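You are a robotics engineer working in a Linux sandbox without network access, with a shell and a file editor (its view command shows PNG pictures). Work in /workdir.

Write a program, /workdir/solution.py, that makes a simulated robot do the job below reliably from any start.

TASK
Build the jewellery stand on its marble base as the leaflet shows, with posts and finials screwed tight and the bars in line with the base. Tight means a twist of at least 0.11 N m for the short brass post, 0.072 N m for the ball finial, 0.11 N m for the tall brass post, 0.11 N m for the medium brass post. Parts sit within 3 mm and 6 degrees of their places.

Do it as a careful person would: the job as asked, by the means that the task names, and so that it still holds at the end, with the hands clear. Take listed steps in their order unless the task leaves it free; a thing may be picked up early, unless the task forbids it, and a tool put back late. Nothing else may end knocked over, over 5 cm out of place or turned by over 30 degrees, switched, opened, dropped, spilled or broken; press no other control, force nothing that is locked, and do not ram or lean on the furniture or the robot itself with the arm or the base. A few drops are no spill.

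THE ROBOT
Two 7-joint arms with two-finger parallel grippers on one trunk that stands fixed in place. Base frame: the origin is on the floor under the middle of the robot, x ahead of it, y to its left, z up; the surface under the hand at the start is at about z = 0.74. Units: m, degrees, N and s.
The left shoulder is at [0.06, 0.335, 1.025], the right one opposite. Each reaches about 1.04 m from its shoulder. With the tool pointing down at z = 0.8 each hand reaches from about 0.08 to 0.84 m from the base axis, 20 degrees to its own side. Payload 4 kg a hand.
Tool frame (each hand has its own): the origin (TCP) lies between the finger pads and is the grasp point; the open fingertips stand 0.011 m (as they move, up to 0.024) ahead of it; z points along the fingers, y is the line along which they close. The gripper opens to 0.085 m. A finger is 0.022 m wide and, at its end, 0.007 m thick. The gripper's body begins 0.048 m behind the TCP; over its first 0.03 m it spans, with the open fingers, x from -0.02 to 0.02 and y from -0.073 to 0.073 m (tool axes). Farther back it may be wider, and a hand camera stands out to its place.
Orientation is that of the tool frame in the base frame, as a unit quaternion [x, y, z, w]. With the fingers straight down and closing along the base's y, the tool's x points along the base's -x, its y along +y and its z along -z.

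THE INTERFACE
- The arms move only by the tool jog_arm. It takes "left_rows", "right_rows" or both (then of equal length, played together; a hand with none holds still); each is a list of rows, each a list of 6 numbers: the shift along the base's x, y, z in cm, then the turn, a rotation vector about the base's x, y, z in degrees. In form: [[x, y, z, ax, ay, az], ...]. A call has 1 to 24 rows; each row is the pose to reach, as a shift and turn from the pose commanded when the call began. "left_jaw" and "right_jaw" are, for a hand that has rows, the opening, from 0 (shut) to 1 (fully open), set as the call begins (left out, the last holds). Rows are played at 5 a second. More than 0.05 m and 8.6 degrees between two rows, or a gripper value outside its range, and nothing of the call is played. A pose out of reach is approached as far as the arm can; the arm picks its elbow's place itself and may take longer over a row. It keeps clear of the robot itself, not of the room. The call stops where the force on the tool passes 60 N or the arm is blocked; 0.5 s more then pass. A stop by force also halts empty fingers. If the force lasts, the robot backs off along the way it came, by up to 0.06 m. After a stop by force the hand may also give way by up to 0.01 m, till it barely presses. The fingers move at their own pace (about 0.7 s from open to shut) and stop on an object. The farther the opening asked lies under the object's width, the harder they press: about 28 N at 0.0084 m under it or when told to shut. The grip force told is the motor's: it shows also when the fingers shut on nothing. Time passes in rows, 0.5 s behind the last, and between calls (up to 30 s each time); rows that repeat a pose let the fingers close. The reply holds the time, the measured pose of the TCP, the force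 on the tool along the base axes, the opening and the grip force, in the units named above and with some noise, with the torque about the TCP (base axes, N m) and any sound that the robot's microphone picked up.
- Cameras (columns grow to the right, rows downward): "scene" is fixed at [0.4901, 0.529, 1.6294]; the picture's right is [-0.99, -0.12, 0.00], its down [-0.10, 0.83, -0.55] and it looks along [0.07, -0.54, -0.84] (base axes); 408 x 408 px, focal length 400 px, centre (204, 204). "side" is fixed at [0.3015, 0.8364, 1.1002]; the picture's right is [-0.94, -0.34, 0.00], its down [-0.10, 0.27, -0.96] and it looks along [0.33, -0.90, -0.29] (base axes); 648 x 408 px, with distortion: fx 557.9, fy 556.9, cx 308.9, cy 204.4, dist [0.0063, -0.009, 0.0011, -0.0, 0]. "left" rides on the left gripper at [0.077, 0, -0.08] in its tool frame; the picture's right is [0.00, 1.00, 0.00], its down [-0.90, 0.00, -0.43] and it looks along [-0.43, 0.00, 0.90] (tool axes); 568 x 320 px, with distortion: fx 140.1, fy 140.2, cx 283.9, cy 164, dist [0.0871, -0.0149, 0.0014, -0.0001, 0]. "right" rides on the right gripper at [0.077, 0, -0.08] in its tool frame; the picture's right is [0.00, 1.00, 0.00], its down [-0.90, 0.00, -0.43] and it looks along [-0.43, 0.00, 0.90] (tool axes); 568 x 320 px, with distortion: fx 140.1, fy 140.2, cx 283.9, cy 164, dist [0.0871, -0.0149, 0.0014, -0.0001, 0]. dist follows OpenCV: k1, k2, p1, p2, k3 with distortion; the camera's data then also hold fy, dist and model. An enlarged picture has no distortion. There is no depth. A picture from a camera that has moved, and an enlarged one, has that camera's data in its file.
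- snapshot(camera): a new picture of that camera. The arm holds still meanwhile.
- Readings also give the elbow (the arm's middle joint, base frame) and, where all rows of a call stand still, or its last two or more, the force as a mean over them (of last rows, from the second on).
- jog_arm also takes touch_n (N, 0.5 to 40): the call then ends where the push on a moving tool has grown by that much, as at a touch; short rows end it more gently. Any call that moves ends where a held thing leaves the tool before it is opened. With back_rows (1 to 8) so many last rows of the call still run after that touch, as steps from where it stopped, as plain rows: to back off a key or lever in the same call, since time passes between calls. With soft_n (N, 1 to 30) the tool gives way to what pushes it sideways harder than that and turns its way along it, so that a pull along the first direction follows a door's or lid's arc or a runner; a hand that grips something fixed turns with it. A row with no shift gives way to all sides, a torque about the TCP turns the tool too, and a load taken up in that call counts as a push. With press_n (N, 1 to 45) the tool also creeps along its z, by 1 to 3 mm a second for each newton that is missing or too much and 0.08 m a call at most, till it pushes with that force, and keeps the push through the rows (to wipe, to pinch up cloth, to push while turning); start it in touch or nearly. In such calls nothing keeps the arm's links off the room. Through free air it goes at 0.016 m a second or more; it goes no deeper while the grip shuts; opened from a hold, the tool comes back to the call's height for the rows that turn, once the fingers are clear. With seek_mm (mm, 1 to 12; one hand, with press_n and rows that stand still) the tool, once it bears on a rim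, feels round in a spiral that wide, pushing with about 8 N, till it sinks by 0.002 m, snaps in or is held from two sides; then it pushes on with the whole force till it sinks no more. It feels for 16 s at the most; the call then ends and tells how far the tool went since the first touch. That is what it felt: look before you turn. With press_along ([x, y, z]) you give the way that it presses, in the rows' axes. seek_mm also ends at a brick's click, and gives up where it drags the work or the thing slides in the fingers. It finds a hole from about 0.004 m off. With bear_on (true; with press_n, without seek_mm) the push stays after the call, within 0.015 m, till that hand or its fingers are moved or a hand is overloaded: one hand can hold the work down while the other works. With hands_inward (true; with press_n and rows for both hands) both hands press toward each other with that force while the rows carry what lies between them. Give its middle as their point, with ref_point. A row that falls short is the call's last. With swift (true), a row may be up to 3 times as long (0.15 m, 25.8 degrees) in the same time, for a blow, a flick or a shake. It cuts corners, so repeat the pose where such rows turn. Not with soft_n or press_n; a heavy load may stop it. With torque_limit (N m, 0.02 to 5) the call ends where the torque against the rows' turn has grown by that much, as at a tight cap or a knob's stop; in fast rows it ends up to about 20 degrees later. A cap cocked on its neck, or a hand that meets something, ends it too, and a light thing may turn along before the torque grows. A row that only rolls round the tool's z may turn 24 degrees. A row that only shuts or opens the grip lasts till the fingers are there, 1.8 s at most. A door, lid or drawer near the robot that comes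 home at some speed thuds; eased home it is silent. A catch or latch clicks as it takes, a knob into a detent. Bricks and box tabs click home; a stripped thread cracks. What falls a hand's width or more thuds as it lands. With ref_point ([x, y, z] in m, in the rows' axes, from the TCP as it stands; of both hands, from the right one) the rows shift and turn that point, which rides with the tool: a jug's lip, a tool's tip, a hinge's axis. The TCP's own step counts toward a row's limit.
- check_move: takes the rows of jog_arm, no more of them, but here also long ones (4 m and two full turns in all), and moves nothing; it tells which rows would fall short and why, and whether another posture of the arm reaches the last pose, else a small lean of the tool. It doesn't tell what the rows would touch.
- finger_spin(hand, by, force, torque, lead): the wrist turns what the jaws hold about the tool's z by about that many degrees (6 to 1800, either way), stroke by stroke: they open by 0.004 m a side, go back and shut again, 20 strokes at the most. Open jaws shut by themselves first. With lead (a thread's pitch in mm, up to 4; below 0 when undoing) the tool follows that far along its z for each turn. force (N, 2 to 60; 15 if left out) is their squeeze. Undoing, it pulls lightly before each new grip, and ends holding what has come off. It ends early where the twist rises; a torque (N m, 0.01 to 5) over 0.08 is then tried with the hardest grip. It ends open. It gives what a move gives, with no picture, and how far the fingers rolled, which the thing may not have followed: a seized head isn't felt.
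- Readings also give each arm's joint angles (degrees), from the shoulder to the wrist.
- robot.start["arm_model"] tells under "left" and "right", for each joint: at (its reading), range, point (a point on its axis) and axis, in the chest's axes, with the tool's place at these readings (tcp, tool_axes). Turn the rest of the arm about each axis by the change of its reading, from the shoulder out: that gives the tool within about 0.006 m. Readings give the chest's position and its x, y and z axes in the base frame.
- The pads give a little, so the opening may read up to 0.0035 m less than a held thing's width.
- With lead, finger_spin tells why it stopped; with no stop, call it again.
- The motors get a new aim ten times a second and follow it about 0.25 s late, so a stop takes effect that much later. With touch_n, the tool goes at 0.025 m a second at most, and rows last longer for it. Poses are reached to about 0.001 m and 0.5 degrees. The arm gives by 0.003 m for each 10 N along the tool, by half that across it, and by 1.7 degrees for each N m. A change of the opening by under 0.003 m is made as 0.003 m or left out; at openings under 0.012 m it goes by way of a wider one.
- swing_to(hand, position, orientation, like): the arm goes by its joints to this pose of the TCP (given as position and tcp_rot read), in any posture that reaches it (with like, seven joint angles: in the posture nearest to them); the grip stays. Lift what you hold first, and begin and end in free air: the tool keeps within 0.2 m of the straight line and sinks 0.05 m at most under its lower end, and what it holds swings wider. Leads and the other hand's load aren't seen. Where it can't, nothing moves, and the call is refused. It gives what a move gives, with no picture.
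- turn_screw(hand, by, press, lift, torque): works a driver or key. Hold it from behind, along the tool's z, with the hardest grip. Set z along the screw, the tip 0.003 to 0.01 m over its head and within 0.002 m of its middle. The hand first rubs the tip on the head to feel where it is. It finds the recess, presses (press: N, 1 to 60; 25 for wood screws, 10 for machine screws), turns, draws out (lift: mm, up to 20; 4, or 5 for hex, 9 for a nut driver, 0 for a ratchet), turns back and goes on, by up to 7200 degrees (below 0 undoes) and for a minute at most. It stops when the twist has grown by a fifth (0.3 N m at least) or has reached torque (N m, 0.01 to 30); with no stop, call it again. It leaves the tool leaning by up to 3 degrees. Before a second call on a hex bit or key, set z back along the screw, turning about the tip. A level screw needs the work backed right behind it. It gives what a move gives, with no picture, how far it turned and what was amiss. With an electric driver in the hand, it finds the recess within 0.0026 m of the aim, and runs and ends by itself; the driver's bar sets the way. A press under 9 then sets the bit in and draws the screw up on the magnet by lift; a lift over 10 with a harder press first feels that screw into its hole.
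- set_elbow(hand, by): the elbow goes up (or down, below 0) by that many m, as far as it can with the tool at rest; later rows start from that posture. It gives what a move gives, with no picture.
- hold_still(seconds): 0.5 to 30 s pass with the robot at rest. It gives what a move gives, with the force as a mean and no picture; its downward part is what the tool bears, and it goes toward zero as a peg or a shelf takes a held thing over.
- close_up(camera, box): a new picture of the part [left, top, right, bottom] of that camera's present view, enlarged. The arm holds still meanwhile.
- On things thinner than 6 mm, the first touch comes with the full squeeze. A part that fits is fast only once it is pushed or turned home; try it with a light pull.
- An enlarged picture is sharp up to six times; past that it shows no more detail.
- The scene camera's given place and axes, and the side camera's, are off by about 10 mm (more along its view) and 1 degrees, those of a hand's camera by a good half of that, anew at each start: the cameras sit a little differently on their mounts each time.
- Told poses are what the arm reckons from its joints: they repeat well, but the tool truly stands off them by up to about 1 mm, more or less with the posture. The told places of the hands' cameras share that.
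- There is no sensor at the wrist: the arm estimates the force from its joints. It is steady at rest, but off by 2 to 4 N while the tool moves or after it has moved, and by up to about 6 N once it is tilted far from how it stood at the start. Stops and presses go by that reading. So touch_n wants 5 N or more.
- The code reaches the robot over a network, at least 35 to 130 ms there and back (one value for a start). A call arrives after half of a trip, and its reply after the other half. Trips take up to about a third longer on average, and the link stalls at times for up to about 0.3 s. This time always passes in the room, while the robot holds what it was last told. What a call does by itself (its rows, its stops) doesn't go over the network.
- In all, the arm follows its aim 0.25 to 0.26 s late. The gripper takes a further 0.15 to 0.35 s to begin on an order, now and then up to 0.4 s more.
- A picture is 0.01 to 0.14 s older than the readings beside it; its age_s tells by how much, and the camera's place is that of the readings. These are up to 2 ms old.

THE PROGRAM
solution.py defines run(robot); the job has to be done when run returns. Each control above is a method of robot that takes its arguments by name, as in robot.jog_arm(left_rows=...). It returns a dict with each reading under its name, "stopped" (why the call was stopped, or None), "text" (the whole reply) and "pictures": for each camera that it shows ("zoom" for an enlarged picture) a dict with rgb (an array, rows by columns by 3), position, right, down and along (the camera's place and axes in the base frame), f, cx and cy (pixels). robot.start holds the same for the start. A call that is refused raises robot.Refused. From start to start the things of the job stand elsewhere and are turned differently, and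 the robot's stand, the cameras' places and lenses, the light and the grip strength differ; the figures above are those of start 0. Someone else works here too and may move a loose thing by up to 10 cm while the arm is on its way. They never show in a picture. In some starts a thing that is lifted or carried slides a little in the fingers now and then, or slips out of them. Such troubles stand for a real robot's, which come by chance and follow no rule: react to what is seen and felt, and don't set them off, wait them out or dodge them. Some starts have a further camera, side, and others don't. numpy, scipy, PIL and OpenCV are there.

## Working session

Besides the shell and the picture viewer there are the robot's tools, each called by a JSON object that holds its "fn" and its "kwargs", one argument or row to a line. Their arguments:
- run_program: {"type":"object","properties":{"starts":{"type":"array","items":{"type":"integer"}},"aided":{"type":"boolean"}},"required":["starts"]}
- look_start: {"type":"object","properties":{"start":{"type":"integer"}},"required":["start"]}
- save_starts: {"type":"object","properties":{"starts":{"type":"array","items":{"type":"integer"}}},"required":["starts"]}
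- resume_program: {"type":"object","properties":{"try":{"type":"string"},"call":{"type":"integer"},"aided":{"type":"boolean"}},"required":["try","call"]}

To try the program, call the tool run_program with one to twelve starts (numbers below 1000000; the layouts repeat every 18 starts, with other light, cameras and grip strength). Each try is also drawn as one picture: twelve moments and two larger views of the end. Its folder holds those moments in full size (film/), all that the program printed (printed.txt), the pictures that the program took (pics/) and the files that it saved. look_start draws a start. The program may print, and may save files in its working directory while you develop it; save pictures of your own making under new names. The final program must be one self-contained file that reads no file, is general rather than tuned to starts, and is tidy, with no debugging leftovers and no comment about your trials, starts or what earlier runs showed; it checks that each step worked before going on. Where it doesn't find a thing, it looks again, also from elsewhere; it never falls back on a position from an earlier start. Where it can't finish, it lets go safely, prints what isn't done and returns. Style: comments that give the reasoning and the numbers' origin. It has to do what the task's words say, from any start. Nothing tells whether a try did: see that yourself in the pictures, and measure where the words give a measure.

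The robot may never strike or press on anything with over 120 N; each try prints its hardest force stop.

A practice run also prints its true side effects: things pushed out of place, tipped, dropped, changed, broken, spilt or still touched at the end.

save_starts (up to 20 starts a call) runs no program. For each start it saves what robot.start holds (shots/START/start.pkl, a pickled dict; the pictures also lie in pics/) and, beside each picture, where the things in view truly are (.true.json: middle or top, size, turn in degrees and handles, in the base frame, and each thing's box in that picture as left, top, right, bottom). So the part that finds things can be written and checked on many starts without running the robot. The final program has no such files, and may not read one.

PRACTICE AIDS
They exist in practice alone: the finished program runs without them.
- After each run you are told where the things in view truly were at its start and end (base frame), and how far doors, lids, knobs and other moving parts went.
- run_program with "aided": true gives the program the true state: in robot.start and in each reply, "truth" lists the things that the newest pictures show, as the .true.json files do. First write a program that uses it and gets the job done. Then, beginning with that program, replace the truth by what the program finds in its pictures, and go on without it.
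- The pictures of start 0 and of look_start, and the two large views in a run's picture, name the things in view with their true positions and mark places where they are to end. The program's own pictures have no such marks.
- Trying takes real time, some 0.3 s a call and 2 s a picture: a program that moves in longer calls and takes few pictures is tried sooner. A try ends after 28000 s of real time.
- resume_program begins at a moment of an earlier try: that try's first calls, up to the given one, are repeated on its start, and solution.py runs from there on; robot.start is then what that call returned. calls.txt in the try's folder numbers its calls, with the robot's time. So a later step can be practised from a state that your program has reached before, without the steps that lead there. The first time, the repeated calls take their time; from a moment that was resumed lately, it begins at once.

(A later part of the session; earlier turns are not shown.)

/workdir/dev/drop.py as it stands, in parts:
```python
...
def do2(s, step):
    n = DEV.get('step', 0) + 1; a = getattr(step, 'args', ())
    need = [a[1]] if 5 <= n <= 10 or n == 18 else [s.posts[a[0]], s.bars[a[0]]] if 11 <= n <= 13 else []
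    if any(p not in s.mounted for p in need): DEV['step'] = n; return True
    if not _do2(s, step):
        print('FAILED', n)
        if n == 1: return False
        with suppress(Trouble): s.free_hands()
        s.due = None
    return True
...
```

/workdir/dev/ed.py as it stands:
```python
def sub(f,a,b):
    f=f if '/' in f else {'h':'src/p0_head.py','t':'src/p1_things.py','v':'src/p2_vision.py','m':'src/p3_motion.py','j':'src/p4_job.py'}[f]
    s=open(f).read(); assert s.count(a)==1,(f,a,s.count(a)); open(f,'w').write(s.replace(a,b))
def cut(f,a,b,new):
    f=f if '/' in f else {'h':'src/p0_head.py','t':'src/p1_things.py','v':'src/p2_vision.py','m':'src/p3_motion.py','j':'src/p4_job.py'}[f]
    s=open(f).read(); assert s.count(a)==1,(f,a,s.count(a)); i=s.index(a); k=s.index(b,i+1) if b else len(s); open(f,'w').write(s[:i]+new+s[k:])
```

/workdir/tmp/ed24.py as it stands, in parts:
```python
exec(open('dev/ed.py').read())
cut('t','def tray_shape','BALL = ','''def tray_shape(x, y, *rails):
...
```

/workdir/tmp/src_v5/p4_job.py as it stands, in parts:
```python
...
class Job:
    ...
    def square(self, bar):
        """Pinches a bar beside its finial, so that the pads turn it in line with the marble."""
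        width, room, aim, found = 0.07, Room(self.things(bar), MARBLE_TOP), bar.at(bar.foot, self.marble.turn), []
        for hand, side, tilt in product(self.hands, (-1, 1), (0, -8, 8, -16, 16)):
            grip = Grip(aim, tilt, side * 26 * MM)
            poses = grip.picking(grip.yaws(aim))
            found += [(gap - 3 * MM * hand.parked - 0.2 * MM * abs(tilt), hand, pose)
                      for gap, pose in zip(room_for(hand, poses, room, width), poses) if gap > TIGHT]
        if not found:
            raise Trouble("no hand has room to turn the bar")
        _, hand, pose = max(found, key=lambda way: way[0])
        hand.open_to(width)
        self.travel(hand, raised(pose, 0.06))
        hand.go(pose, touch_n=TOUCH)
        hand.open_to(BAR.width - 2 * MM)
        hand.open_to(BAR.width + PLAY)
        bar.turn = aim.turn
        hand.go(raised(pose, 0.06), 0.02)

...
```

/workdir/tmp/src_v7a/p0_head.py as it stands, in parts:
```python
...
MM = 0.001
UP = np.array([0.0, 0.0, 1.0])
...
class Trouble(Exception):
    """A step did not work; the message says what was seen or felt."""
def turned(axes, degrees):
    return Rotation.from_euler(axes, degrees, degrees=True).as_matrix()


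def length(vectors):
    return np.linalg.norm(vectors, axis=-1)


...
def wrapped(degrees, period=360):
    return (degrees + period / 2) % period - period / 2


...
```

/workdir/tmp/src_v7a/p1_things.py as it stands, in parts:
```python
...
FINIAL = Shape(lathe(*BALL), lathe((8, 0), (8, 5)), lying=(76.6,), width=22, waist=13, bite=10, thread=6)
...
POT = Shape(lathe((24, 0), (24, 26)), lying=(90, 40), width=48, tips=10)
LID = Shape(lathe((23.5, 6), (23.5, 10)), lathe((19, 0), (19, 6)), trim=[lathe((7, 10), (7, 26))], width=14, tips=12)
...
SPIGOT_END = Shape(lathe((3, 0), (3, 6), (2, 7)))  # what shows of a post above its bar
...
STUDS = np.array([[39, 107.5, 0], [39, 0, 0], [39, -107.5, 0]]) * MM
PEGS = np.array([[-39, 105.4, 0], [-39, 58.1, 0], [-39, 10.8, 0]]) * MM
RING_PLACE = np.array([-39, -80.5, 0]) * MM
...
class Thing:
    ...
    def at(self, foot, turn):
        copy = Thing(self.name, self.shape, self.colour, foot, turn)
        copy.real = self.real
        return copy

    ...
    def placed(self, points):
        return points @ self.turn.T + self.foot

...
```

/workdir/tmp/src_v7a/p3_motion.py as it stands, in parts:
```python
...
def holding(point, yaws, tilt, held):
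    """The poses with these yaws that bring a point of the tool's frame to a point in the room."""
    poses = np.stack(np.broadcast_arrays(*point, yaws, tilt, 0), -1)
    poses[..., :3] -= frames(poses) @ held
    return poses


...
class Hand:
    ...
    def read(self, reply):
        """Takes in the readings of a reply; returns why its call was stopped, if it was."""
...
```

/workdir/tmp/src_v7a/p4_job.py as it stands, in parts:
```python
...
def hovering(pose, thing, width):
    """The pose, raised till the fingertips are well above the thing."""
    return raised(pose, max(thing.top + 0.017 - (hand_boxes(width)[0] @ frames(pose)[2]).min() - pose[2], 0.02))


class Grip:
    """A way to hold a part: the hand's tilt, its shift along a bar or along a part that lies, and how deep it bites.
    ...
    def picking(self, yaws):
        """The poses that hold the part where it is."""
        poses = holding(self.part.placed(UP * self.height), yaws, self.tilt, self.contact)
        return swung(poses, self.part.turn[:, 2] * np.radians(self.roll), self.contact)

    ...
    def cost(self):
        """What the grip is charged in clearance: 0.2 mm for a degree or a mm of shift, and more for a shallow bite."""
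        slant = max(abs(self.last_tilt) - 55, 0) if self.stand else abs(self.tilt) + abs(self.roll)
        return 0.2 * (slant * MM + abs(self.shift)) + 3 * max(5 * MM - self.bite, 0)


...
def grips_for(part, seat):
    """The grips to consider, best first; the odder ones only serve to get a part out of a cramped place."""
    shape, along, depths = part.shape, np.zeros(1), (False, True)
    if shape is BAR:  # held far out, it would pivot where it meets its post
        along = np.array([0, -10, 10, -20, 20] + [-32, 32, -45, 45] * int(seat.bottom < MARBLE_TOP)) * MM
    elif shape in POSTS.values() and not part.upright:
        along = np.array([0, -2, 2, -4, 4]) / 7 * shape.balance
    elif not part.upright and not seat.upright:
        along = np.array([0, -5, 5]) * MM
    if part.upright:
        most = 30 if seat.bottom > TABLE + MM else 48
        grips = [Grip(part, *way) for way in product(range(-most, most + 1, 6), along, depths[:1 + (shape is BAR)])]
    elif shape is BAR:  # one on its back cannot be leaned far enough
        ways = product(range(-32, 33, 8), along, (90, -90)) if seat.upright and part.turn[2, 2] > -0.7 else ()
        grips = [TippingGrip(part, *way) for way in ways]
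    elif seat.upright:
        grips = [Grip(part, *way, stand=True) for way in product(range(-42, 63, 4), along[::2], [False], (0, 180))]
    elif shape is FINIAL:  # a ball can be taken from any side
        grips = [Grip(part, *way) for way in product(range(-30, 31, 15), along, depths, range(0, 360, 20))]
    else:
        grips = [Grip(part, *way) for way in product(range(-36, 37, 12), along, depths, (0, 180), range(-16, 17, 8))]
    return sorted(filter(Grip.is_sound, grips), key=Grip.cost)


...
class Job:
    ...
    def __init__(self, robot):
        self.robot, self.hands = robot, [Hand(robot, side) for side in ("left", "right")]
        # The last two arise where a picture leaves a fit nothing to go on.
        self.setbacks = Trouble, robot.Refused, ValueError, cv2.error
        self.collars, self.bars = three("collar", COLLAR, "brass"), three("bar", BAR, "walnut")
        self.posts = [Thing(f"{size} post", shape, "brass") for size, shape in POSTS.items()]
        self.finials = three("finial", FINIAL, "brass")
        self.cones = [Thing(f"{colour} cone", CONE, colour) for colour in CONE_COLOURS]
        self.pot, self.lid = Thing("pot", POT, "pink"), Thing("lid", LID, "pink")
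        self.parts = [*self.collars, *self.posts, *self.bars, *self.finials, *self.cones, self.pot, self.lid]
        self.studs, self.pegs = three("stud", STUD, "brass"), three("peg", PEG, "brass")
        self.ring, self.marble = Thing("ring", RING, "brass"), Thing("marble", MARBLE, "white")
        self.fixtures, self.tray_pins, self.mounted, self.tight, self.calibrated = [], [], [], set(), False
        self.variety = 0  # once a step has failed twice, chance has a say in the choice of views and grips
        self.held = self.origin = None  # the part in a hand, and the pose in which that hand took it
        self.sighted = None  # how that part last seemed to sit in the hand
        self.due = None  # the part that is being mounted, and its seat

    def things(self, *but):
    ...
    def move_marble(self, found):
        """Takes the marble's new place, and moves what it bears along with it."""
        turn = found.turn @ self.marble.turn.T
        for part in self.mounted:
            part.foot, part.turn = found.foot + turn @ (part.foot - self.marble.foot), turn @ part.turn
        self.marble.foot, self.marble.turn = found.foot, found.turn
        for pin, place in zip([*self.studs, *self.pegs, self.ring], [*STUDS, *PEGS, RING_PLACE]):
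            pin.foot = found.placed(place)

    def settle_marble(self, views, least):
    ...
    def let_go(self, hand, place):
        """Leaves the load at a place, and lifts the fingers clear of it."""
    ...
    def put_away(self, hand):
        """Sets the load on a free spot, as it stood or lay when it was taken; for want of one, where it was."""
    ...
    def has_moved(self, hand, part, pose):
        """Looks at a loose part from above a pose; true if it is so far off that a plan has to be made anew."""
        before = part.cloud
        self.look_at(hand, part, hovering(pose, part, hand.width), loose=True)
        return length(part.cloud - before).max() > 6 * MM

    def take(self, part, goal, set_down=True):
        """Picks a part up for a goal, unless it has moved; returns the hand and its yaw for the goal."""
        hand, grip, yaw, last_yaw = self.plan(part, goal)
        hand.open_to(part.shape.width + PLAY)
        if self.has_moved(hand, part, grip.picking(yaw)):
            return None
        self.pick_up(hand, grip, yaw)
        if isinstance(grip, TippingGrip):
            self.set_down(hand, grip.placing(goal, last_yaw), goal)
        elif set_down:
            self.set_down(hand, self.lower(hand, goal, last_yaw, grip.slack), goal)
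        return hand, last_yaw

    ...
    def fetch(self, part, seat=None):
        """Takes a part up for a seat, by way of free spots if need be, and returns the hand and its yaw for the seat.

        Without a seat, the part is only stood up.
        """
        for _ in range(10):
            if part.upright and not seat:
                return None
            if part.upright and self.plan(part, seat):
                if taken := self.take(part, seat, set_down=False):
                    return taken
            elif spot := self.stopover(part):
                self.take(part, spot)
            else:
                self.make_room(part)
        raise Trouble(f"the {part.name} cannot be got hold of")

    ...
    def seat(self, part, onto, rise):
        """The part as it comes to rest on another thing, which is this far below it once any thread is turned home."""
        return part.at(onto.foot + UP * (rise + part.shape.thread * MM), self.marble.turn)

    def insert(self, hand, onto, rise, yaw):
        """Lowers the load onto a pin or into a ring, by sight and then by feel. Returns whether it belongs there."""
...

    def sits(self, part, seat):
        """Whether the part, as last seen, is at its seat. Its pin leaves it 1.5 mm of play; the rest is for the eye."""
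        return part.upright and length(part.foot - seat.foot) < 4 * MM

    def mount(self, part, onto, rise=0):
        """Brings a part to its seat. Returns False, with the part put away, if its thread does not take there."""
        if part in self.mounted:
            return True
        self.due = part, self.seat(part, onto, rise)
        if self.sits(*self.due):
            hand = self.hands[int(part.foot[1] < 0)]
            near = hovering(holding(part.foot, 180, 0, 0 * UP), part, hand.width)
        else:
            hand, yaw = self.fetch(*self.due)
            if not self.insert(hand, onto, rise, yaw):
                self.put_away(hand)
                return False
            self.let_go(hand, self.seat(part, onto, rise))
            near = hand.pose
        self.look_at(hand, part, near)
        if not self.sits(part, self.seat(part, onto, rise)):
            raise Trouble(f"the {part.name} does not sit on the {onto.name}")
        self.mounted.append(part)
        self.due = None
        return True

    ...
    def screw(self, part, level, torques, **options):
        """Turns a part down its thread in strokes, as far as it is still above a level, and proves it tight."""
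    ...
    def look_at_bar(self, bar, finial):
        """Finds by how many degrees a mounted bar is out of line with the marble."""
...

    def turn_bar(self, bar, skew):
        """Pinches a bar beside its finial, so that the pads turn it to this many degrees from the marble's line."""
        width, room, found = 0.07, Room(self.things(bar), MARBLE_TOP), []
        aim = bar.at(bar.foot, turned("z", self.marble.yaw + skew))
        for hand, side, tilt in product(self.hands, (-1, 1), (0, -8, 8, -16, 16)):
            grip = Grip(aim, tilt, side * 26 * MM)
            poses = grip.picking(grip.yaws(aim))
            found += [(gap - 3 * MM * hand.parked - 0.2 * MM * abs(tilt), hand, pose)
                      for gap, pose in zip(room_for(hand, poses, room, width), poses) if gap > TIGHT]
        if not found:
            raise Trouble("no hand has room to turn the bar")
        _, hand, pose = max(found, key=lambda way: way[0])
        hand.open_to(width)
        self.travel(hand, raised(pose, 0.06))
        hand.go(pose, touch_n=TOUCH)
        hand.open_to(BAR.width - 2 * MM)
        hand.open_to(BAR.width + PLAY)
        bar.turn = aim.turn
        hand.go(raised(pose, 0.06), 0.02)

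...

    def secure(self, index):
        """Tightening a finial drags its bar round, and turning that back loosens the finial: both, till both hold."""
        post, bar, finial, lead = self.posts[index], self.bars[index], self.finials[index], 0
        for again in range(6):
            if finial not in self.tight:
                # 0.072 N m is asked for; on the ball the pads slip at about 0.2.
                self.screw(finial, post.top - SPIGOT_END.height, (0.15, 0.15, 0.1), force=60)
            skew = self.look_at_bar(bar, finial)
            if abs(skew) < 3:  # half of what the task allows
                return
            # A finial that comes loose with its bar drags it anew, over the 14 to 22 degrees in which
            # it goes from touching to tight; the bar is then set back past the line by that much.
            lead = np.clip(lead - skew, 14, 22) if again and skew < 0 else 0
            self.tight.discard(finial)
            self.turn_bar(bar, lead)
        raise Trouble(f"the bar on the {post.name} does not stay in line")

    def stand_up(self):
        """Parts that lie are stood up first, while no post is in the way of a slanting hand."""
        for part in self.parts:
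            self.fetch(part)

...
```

```bash
cd /workdir && cat dev/ed.py dev/mk.py && cat > tmp/e1.py <<'E'
exec(open('dev/ed.py').read())
sub(j,'''        slant = max(abs(self.last_tilt) - 55, 0) if self.stand else abs(self.tilt) + abs(self.roll)
''','''        askew = abs(self.tilt) + abs(self.roll) + abs(wrapped(self.flip, 180))
        slant = max(abs(self.last_tilt) - 55, 0) if self.stand else askew
''')
sub(j,'''    elif shape is FINIAL:  # a ball can be taken from any side
        grips = [Grip(part, *way) for way in product(range(-30, 31, 15), along, depths, range(0, 360, 20))]
''','''    elif shape is FINIAL:  # it may be taken askew, but not so far that a pad wedges the rim of its foot
        flips = [*range(-40, 41, 20), *range(140, 221, 20)]
        grips = [Grip(part, *way) for way in product(range(-30, 31, 15), along, depths, flips)]
''')
# the marble's move
sub(j,'''        self.due = None  # the part that is being mounted, and its seat
''','''        self.due = ()  # the part that is being mounted, and its seat
''')
sub(j,'''        turn = found.turn @ self.marble.turn.T
        for part in self.mounted:
            part.foot, part.turn = found.foot + turn @ (part.foot - self.marble.foot), turn @ part.turn
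        self.marble.foot, self.marble.turn = found.foot, found.turn
        for pin, place in zip([*self.studs, *self.pegs, self.ring], [*STUDS, *PEGS, RING_PLACE]):
            pin.foot = found.placed(place)
''','''        places, turn = np.vstack([STUDS, PEGS, RING_PLACE]), found.turn @ self.marble.turn.T
        for part in [*self.mounted, *self.due[1:]]:
            place = places[length(self.marble.placed(places) - part.foot).argmin()]
            part.foot, part.turn = np.r_[found.placed(place)[:2], part.foot[2]], turn @ part.turn
        self.marble.foot, self.marble.turn = found.foot, found.turn
        for pin, place in zip([*self.studs, *self.pegs, self.ring], places):
            pin.foot = found.placed(place)
''')
sub(j,'''        if self.has_moved(hand, part, grip.picking(yaw)):
            return None
''','''        if self.has_moved(hand, part, grip.picking(yaw)) or not set_down and self.sits(part, goal):
            return None
''')
sub(j,'''        Without a seat, the part is only stood up.
        """
        for _ in range(10):
            if part.upright and not seat:
                return None
''','''        Without a seat, the part is only stood up. One that is on its seat already is left there.
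        """
        for _ in range(10):
            if part.upright and (not seat or self.sits(part, seat)):
                return None
''')
cut(j,'''    def sits(self, part, seat):''','''    def mount(self''','''    def sits(self, part, seat):
        """Whether the part, as last seen, is at its seat.

        A pin leaves 1.5 mm of play, and a part that stands beside it is at least 11 mm off. The pot
        and its lid can lean on a rim, which shows from 4 mm on.
        """
        off = part.foot - seat.foot
        return part.upright and length(off / [7, 7, 4] if part.colour != "pink" else off / 4) < MM

''')
sub(j,'''        if self.sits(*self.due):
            hand = self.hands[int(part.foot[1] < 0)]
            near = hovering(holding(part.foot, 180, 0, 0 * UP), part, hand.width)
        else:
            hand, yaw = self.fetch(*self.due)
            if not self.insert(hand, onto, rise, yaw):
                self.put_away(hand)
                return False
            self.let_go(hand, self.seat(part, onto, rise))
            near = hand.pose
''','''        if taken := self.fetch(*self.due):
            hand, yaw = taken
            if not self.insert(hand, onto, rise, yaw):
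                self.put_away(hand)
                return False
            self.let_go(hand, self.seat(part, onto, rise))
            near = hand.pose
        else:
            hand = self.hands[int(part.foot[1] < 0)]
            near = hovering(holding(part.foot, 180, 0, 0 * UP), part, hand.width)
''')
sub(j,'''        self.mounted.append(part)
        self.due = None
''','''        self.mounted.append(part)
        self.due = ()
''')
sub(j,'''        return part.upright and length(off / [7, 7, 4] if part.colour != "pink" else off / 4) < MM
''','''        return part.upright and length(off / (4 if part.shape in (POT, LID) else [7, 7, 4])) < MM
''')
# bars
sub(j,'''    def turn_bar(self, bar, skew):
        """Pinches a bar beside its finial, so that the pads turn it to this many degrees from the marble's line."""
''','''    def align_bar(self, bar):
        """Pinches a bar beside its finial, so that the pads turn it into the marble's line."""
''')
sub(j,'''bar.at(bar.foot, turned("z", self.marble.yaw + skew))
        for hand''','''bar.at(bar.foot, self.marble.turn)
        for hand''')
cut(j,'''    def secure(self, index):''','''    def stand_up(self''','''    def secure(self, index):
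        """Tightens a finial and lines up its bar, in turn, till both hold.

        The finial's twist turns the post on, and the bar with it. Turning the bar back can loosen
        either thread, so it is followed by a twist on the finial, which passes through both.
        """
        post, bar, finial = self.posts[index], self.bars[index], self.finials[index]
        # 0.072 N m is asked for; on the ball the pads slip at about 0.2. Where the post turns back
        # with its bar, more twist makes it hold.
        for torque in (0.15, 0.15, 0.17, 0.18, 0.19, 0.19):
            if finial not in self.tight:
                self.screw(finial, post.top - SPIGOT_END.height, (torque, 0.15, 0.1), force=60)
            if abs(self.look_at_bar(bar, finial)) < 3:  # half of what the task allows
                return
            self.tight.discard(finial)
            self.align_bar(bar)
        raise Trouble(f"the bar on the {post.name} does not stay in line")

''')
E
python tmp/e1.py && sed -i 's/s.due = None/s.due = ()/' dev/drop.py && grep -n "due" src/p4_job.py dev/*.py | cut -c1-170 && python dev/mk.py resume=031_start129:12 until=12
```

```text
def sub(f,a,b):
    f=f if '/' in f else {'h':'src/p0_head.py','t':'src/p1_things.py','v':'src/p2_vision.py','m':'src/p3_motion.py','j':'src/p4_job.py'}[f]
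    s=open(f).read(); assert s.count(a)==1,(f,a,s.count(a)); open(f,'w').write(s.replace(a,b))
def cut(f,a,b,new):
    f=f if '/' in f else {'h':'src/p0_head.py','t':'src/p1_things.py','v':'src/p2_vision.py','m':'src/p3_motion.py','j':'src/p4_job.py'}[f]
    s=open(f).read(); assert s.count(a)==1,(f,a,s.count(a)); i=s.index(a); k=s.index(b,i+1) if b else len(s); open(f,'w').write(s[:i]+new+s[k:])
# mk.py [until=N] [resume=RUN:STEP] [plain]
import sys,glob,pickle,base64
a=dict(x.split('=') if '=' in x else (x,1) for x in sys.argv[1:])
s='\n\n'.join(open(f).read().strip('\n')+'\n' for f in sorted(glob.glob('src/p*.py')))
if 'plain' not in a:
    s+=open('dev/wrap.py').read()
    if 'until' in a: s+=f"DEV['until']={a['until']}\n"
    if 'extra' in a: s+=open(a['extra']).read()
    if 'resume' in a:
        run,step=a['resume'].split(':'); S=pickle.load(open(f'runs/{run}/log.pkl','rb'))['states'][int(step)]
        s+=f"RESUME={base64.b64encode(pickle.dumps(S))!r}\n"; print('resume at call',S['n'])
open('solution.py','w').write(s); compile(s,'solution.py','exec')Traceback (most recent call last):
  File "/workdir/tmp/e1.py", line 2, in <module>
    sub(j,'''        slant = max(abs(self.last_tilt) - 55, 0) if self.stand else abs(self.tilt) + abs(self.roll)
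        ^
NameError: name 'j' is not defined
```

```bash
cd /workdir && cat tmp/e1.py && cat dev/ed.py && wc -l src/*.py
```

```text
exec(open('dev/ed.py').read())
sub(j,'''        slant = max(abs(self.last_tilt) - 55, 0) if self.stand else abs(self.tilt) + abs(self.roll)
''','''        askew = abs(self.tilt) + abs(self.roll) + abs(wrapped(self.flip, 180))
        slant = max(abs(self.last_tilt) - 55, 0) if self.stand else askew
''')
sub(j,'''    elif shape is FINIAL:  # a ball can be taken from any side
        grips = [Grip(part, *way) for way in product(range(-30, 31, 15), along, depths, range(0, 360, 20))]
''','''    elif shape is FINIAL:  # it may be taken askew, but not so far that a pad wedges the rim of its foot
        flips = [*range(-40, 41, 20), *range(140, 221, 20)]
        grips = [Grip(part, *way) for way in product(range(-30, 31, 15), along, depths, flips)]
''')
# the marble's move
sub(j,'''        self.due = None  # the part that is being mounted, and its seat
''','''        self.due = ()  # the part that is being mounted, and its seat
''')
sub(j,'''        turn = found.turn @ self.marble.turn.T
        for part in self.mounted:
            part.foot, part.turn = found.foot + turn @ (part.foot - self.marble.foot), turn @ part.turn
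        self.marble.foot, self.marble.turn = found.foot, found.turn
        for pin, place in zip([*self.studs, *self.pegs, self.ring], [*STUDS, *PEGS, RING_PLACE]):
            pin.foot = found.placed(place)
''','''        places, turn = np.vstack([STUDS, PEGS, RING_PLACE]), found.turn @ self.marble.turn.T
        for part in [*self.mounted, *self.due[1:]]:
            place = places[length(self.marble.placed(places) - part.foot).argmin()]
            part.foot, part.turn = np.r_[found.placed(place)[:2], part.foot[2]], turn @ part.turn
        self.marble.foot, self.marble.turn = found.foot, found.turn
        for pin, place in zip([*self.studs, *self.pegs, self.ring], places):
            pin.foot = found.placed(place)
''')
sub(j,'''        if self.has_moved(hand, part, grip.picking(yaw)):
            return None
''','''        if self.has_moved(hand, part, grip.picking(yaw)) or not set_down and self.sits(part, goal):
            return None
''')
sub(j,'''        Without a seat, the part is only stood up.
        """
        for _ in range(10):
            if part.upright and not seat:
                return None
''','''        Without a seat, the part is only stood up. One that is on its seat already is left there.
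        """
        for _ in range(10):
            if part.upright and (not seat or self.sits(part, seat)):
                return None
''')
cut(j,'''    def sits(self, part, seat):''','''    def mount(self''','''    def sits(self, part, seat):
        """Whether the part, as last seen, is at its seat.

        A pin leaves 1.5 mm of play, and a part that stands beside it is at least 11 mm off. The pot
        and its lid can lean on a rim, which shows from 4 mm on.
        """
        off = part.foot - seat.foot
        return part.upright and length(off / [7, 7, 4] if part.colour != "pink" else off / 4) < MM

''')
sub(j,'''        if self.sits(*self.due):
            hand = self.hands[int(part.foot[1] < 0)]
            near = hovering(holding(part.foot, 180, 0, 0 * UP), part, hand.width)
        else:
            hand, yaw = self.fetch(*self.due)
            if not self.insert(hand, onto, rise, yaw):
                self.put_away(hand)
                return False
            self.let_go(hand, self.seat(part, onto, rise))
            near = hand.pose
''','''        if taken := self.fetch(*self.due):
            hand, yaw = taken
            if not self.insert(hand, onto, rise, yaw):
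                self.put_away(hand)
                return False
            self.let_go(hand, self.seat(part, onto, rise))
            near = hand.pose
        else:
            hand = self.hands[int(part.foot[1] < 0)]
            near = hovering(holding(part.foot, 180, 0, 0 * UP), part, hand.width)
''')
sub(j,'''        self.mounted.append(part)
        self.due = None
''','''        self.mounted.append(part)
        self.due = ()
''')
sub(j,'''        return part.upright and length(off / [7, 7, 4] if part.colour != "pink" else off / 4) < MM
''','''        return part.upright and length(off / (4 if part.shape in (POT, LID) else [7, 7, 4])) < MM
''')
# bars
sub(j,'''    def turn_bar(self, bar, skew):
        """Pinches a bar beside its finial, so that the pads turn it to this many degrees from the marble's line."""
''','''    def align_bar(self, bar):
        """Pinches a bar beside its finial, so that the pads turn it into the marble's line."""
''')
sub(j,'''bar.at(bar.foot, turned("z", self.marble.yaw + skew))
        for hand''','''bar.at(bar.foot, self.marble.turn)
        for hand''')
cut(j,'''    def secure(self, index):''','''    def stand_up(self''','''    def secure(self, index):
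        """Tightens a finial and lines up its bar, in turn, till both hold.

        The finial's twist turns the post on, and the bar with it. Turning the bar back can loosen
        either thread, so it is followed by a twist on the finial, which passes through both.
        """
        post, bar, finial = self.posts[index], self.bars[index], self.finials[index]
        # 0.072 N m is asked for; on the ball the pads slip at about 0.2. Where the post turns back
        # with its bar, more twist makes it hold.
        for torque in (0.15, 0.15, 0.17, 0.18, 0.19, 0.19):
            if finial not in self.tight:
                self.screw(finial, post.top - SPIGOT_END.height, (torque, 0.15, 0.1), force=60)
            if abs(self.look_at_bar(bar, finial)) < 3:  # half of what the task allows
                return
            self.tight.discard(finial)
            self.align_bar(bar)
        raise Trouble(f"the bar on the {post.name} does not stay in line")

''')
def sub(f,a,b):
    f=f if '/' in f else {'h':'src/p0_head.py','t':'src/p1_things.py','v':'src/p2_vision.py','m':'src/p3_motion.py','j':'src/p4_job.py'}[f]
    s=open(f).read(); assert s.count(a)==1,(f,a,s.count(a)); open(f,'w').write(s.replace(a,b))
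def cut(f,a,b,new):
    f=f if '/' in f else {'h':'src/p0_head.py','t':'src/p1_things.py','v':'src/p2_vision.py','m':'src/p3_motion.py','j':'src/p4_job.py'}[f]
    s=open(f).read(); assert s.count(a)==1,(f,a,s.count(a)); i=s.index(a); k=s.index(b,i+1) if b else len(s); open(f,'w').write(s[:i]+new+s[k:])
   54 src/p0_head.py
  153 src/p1_things.py
  460 src/p2_vision.py
  302 src/p3_motion.py
  751 src/p4_job.py
 1720 total
```

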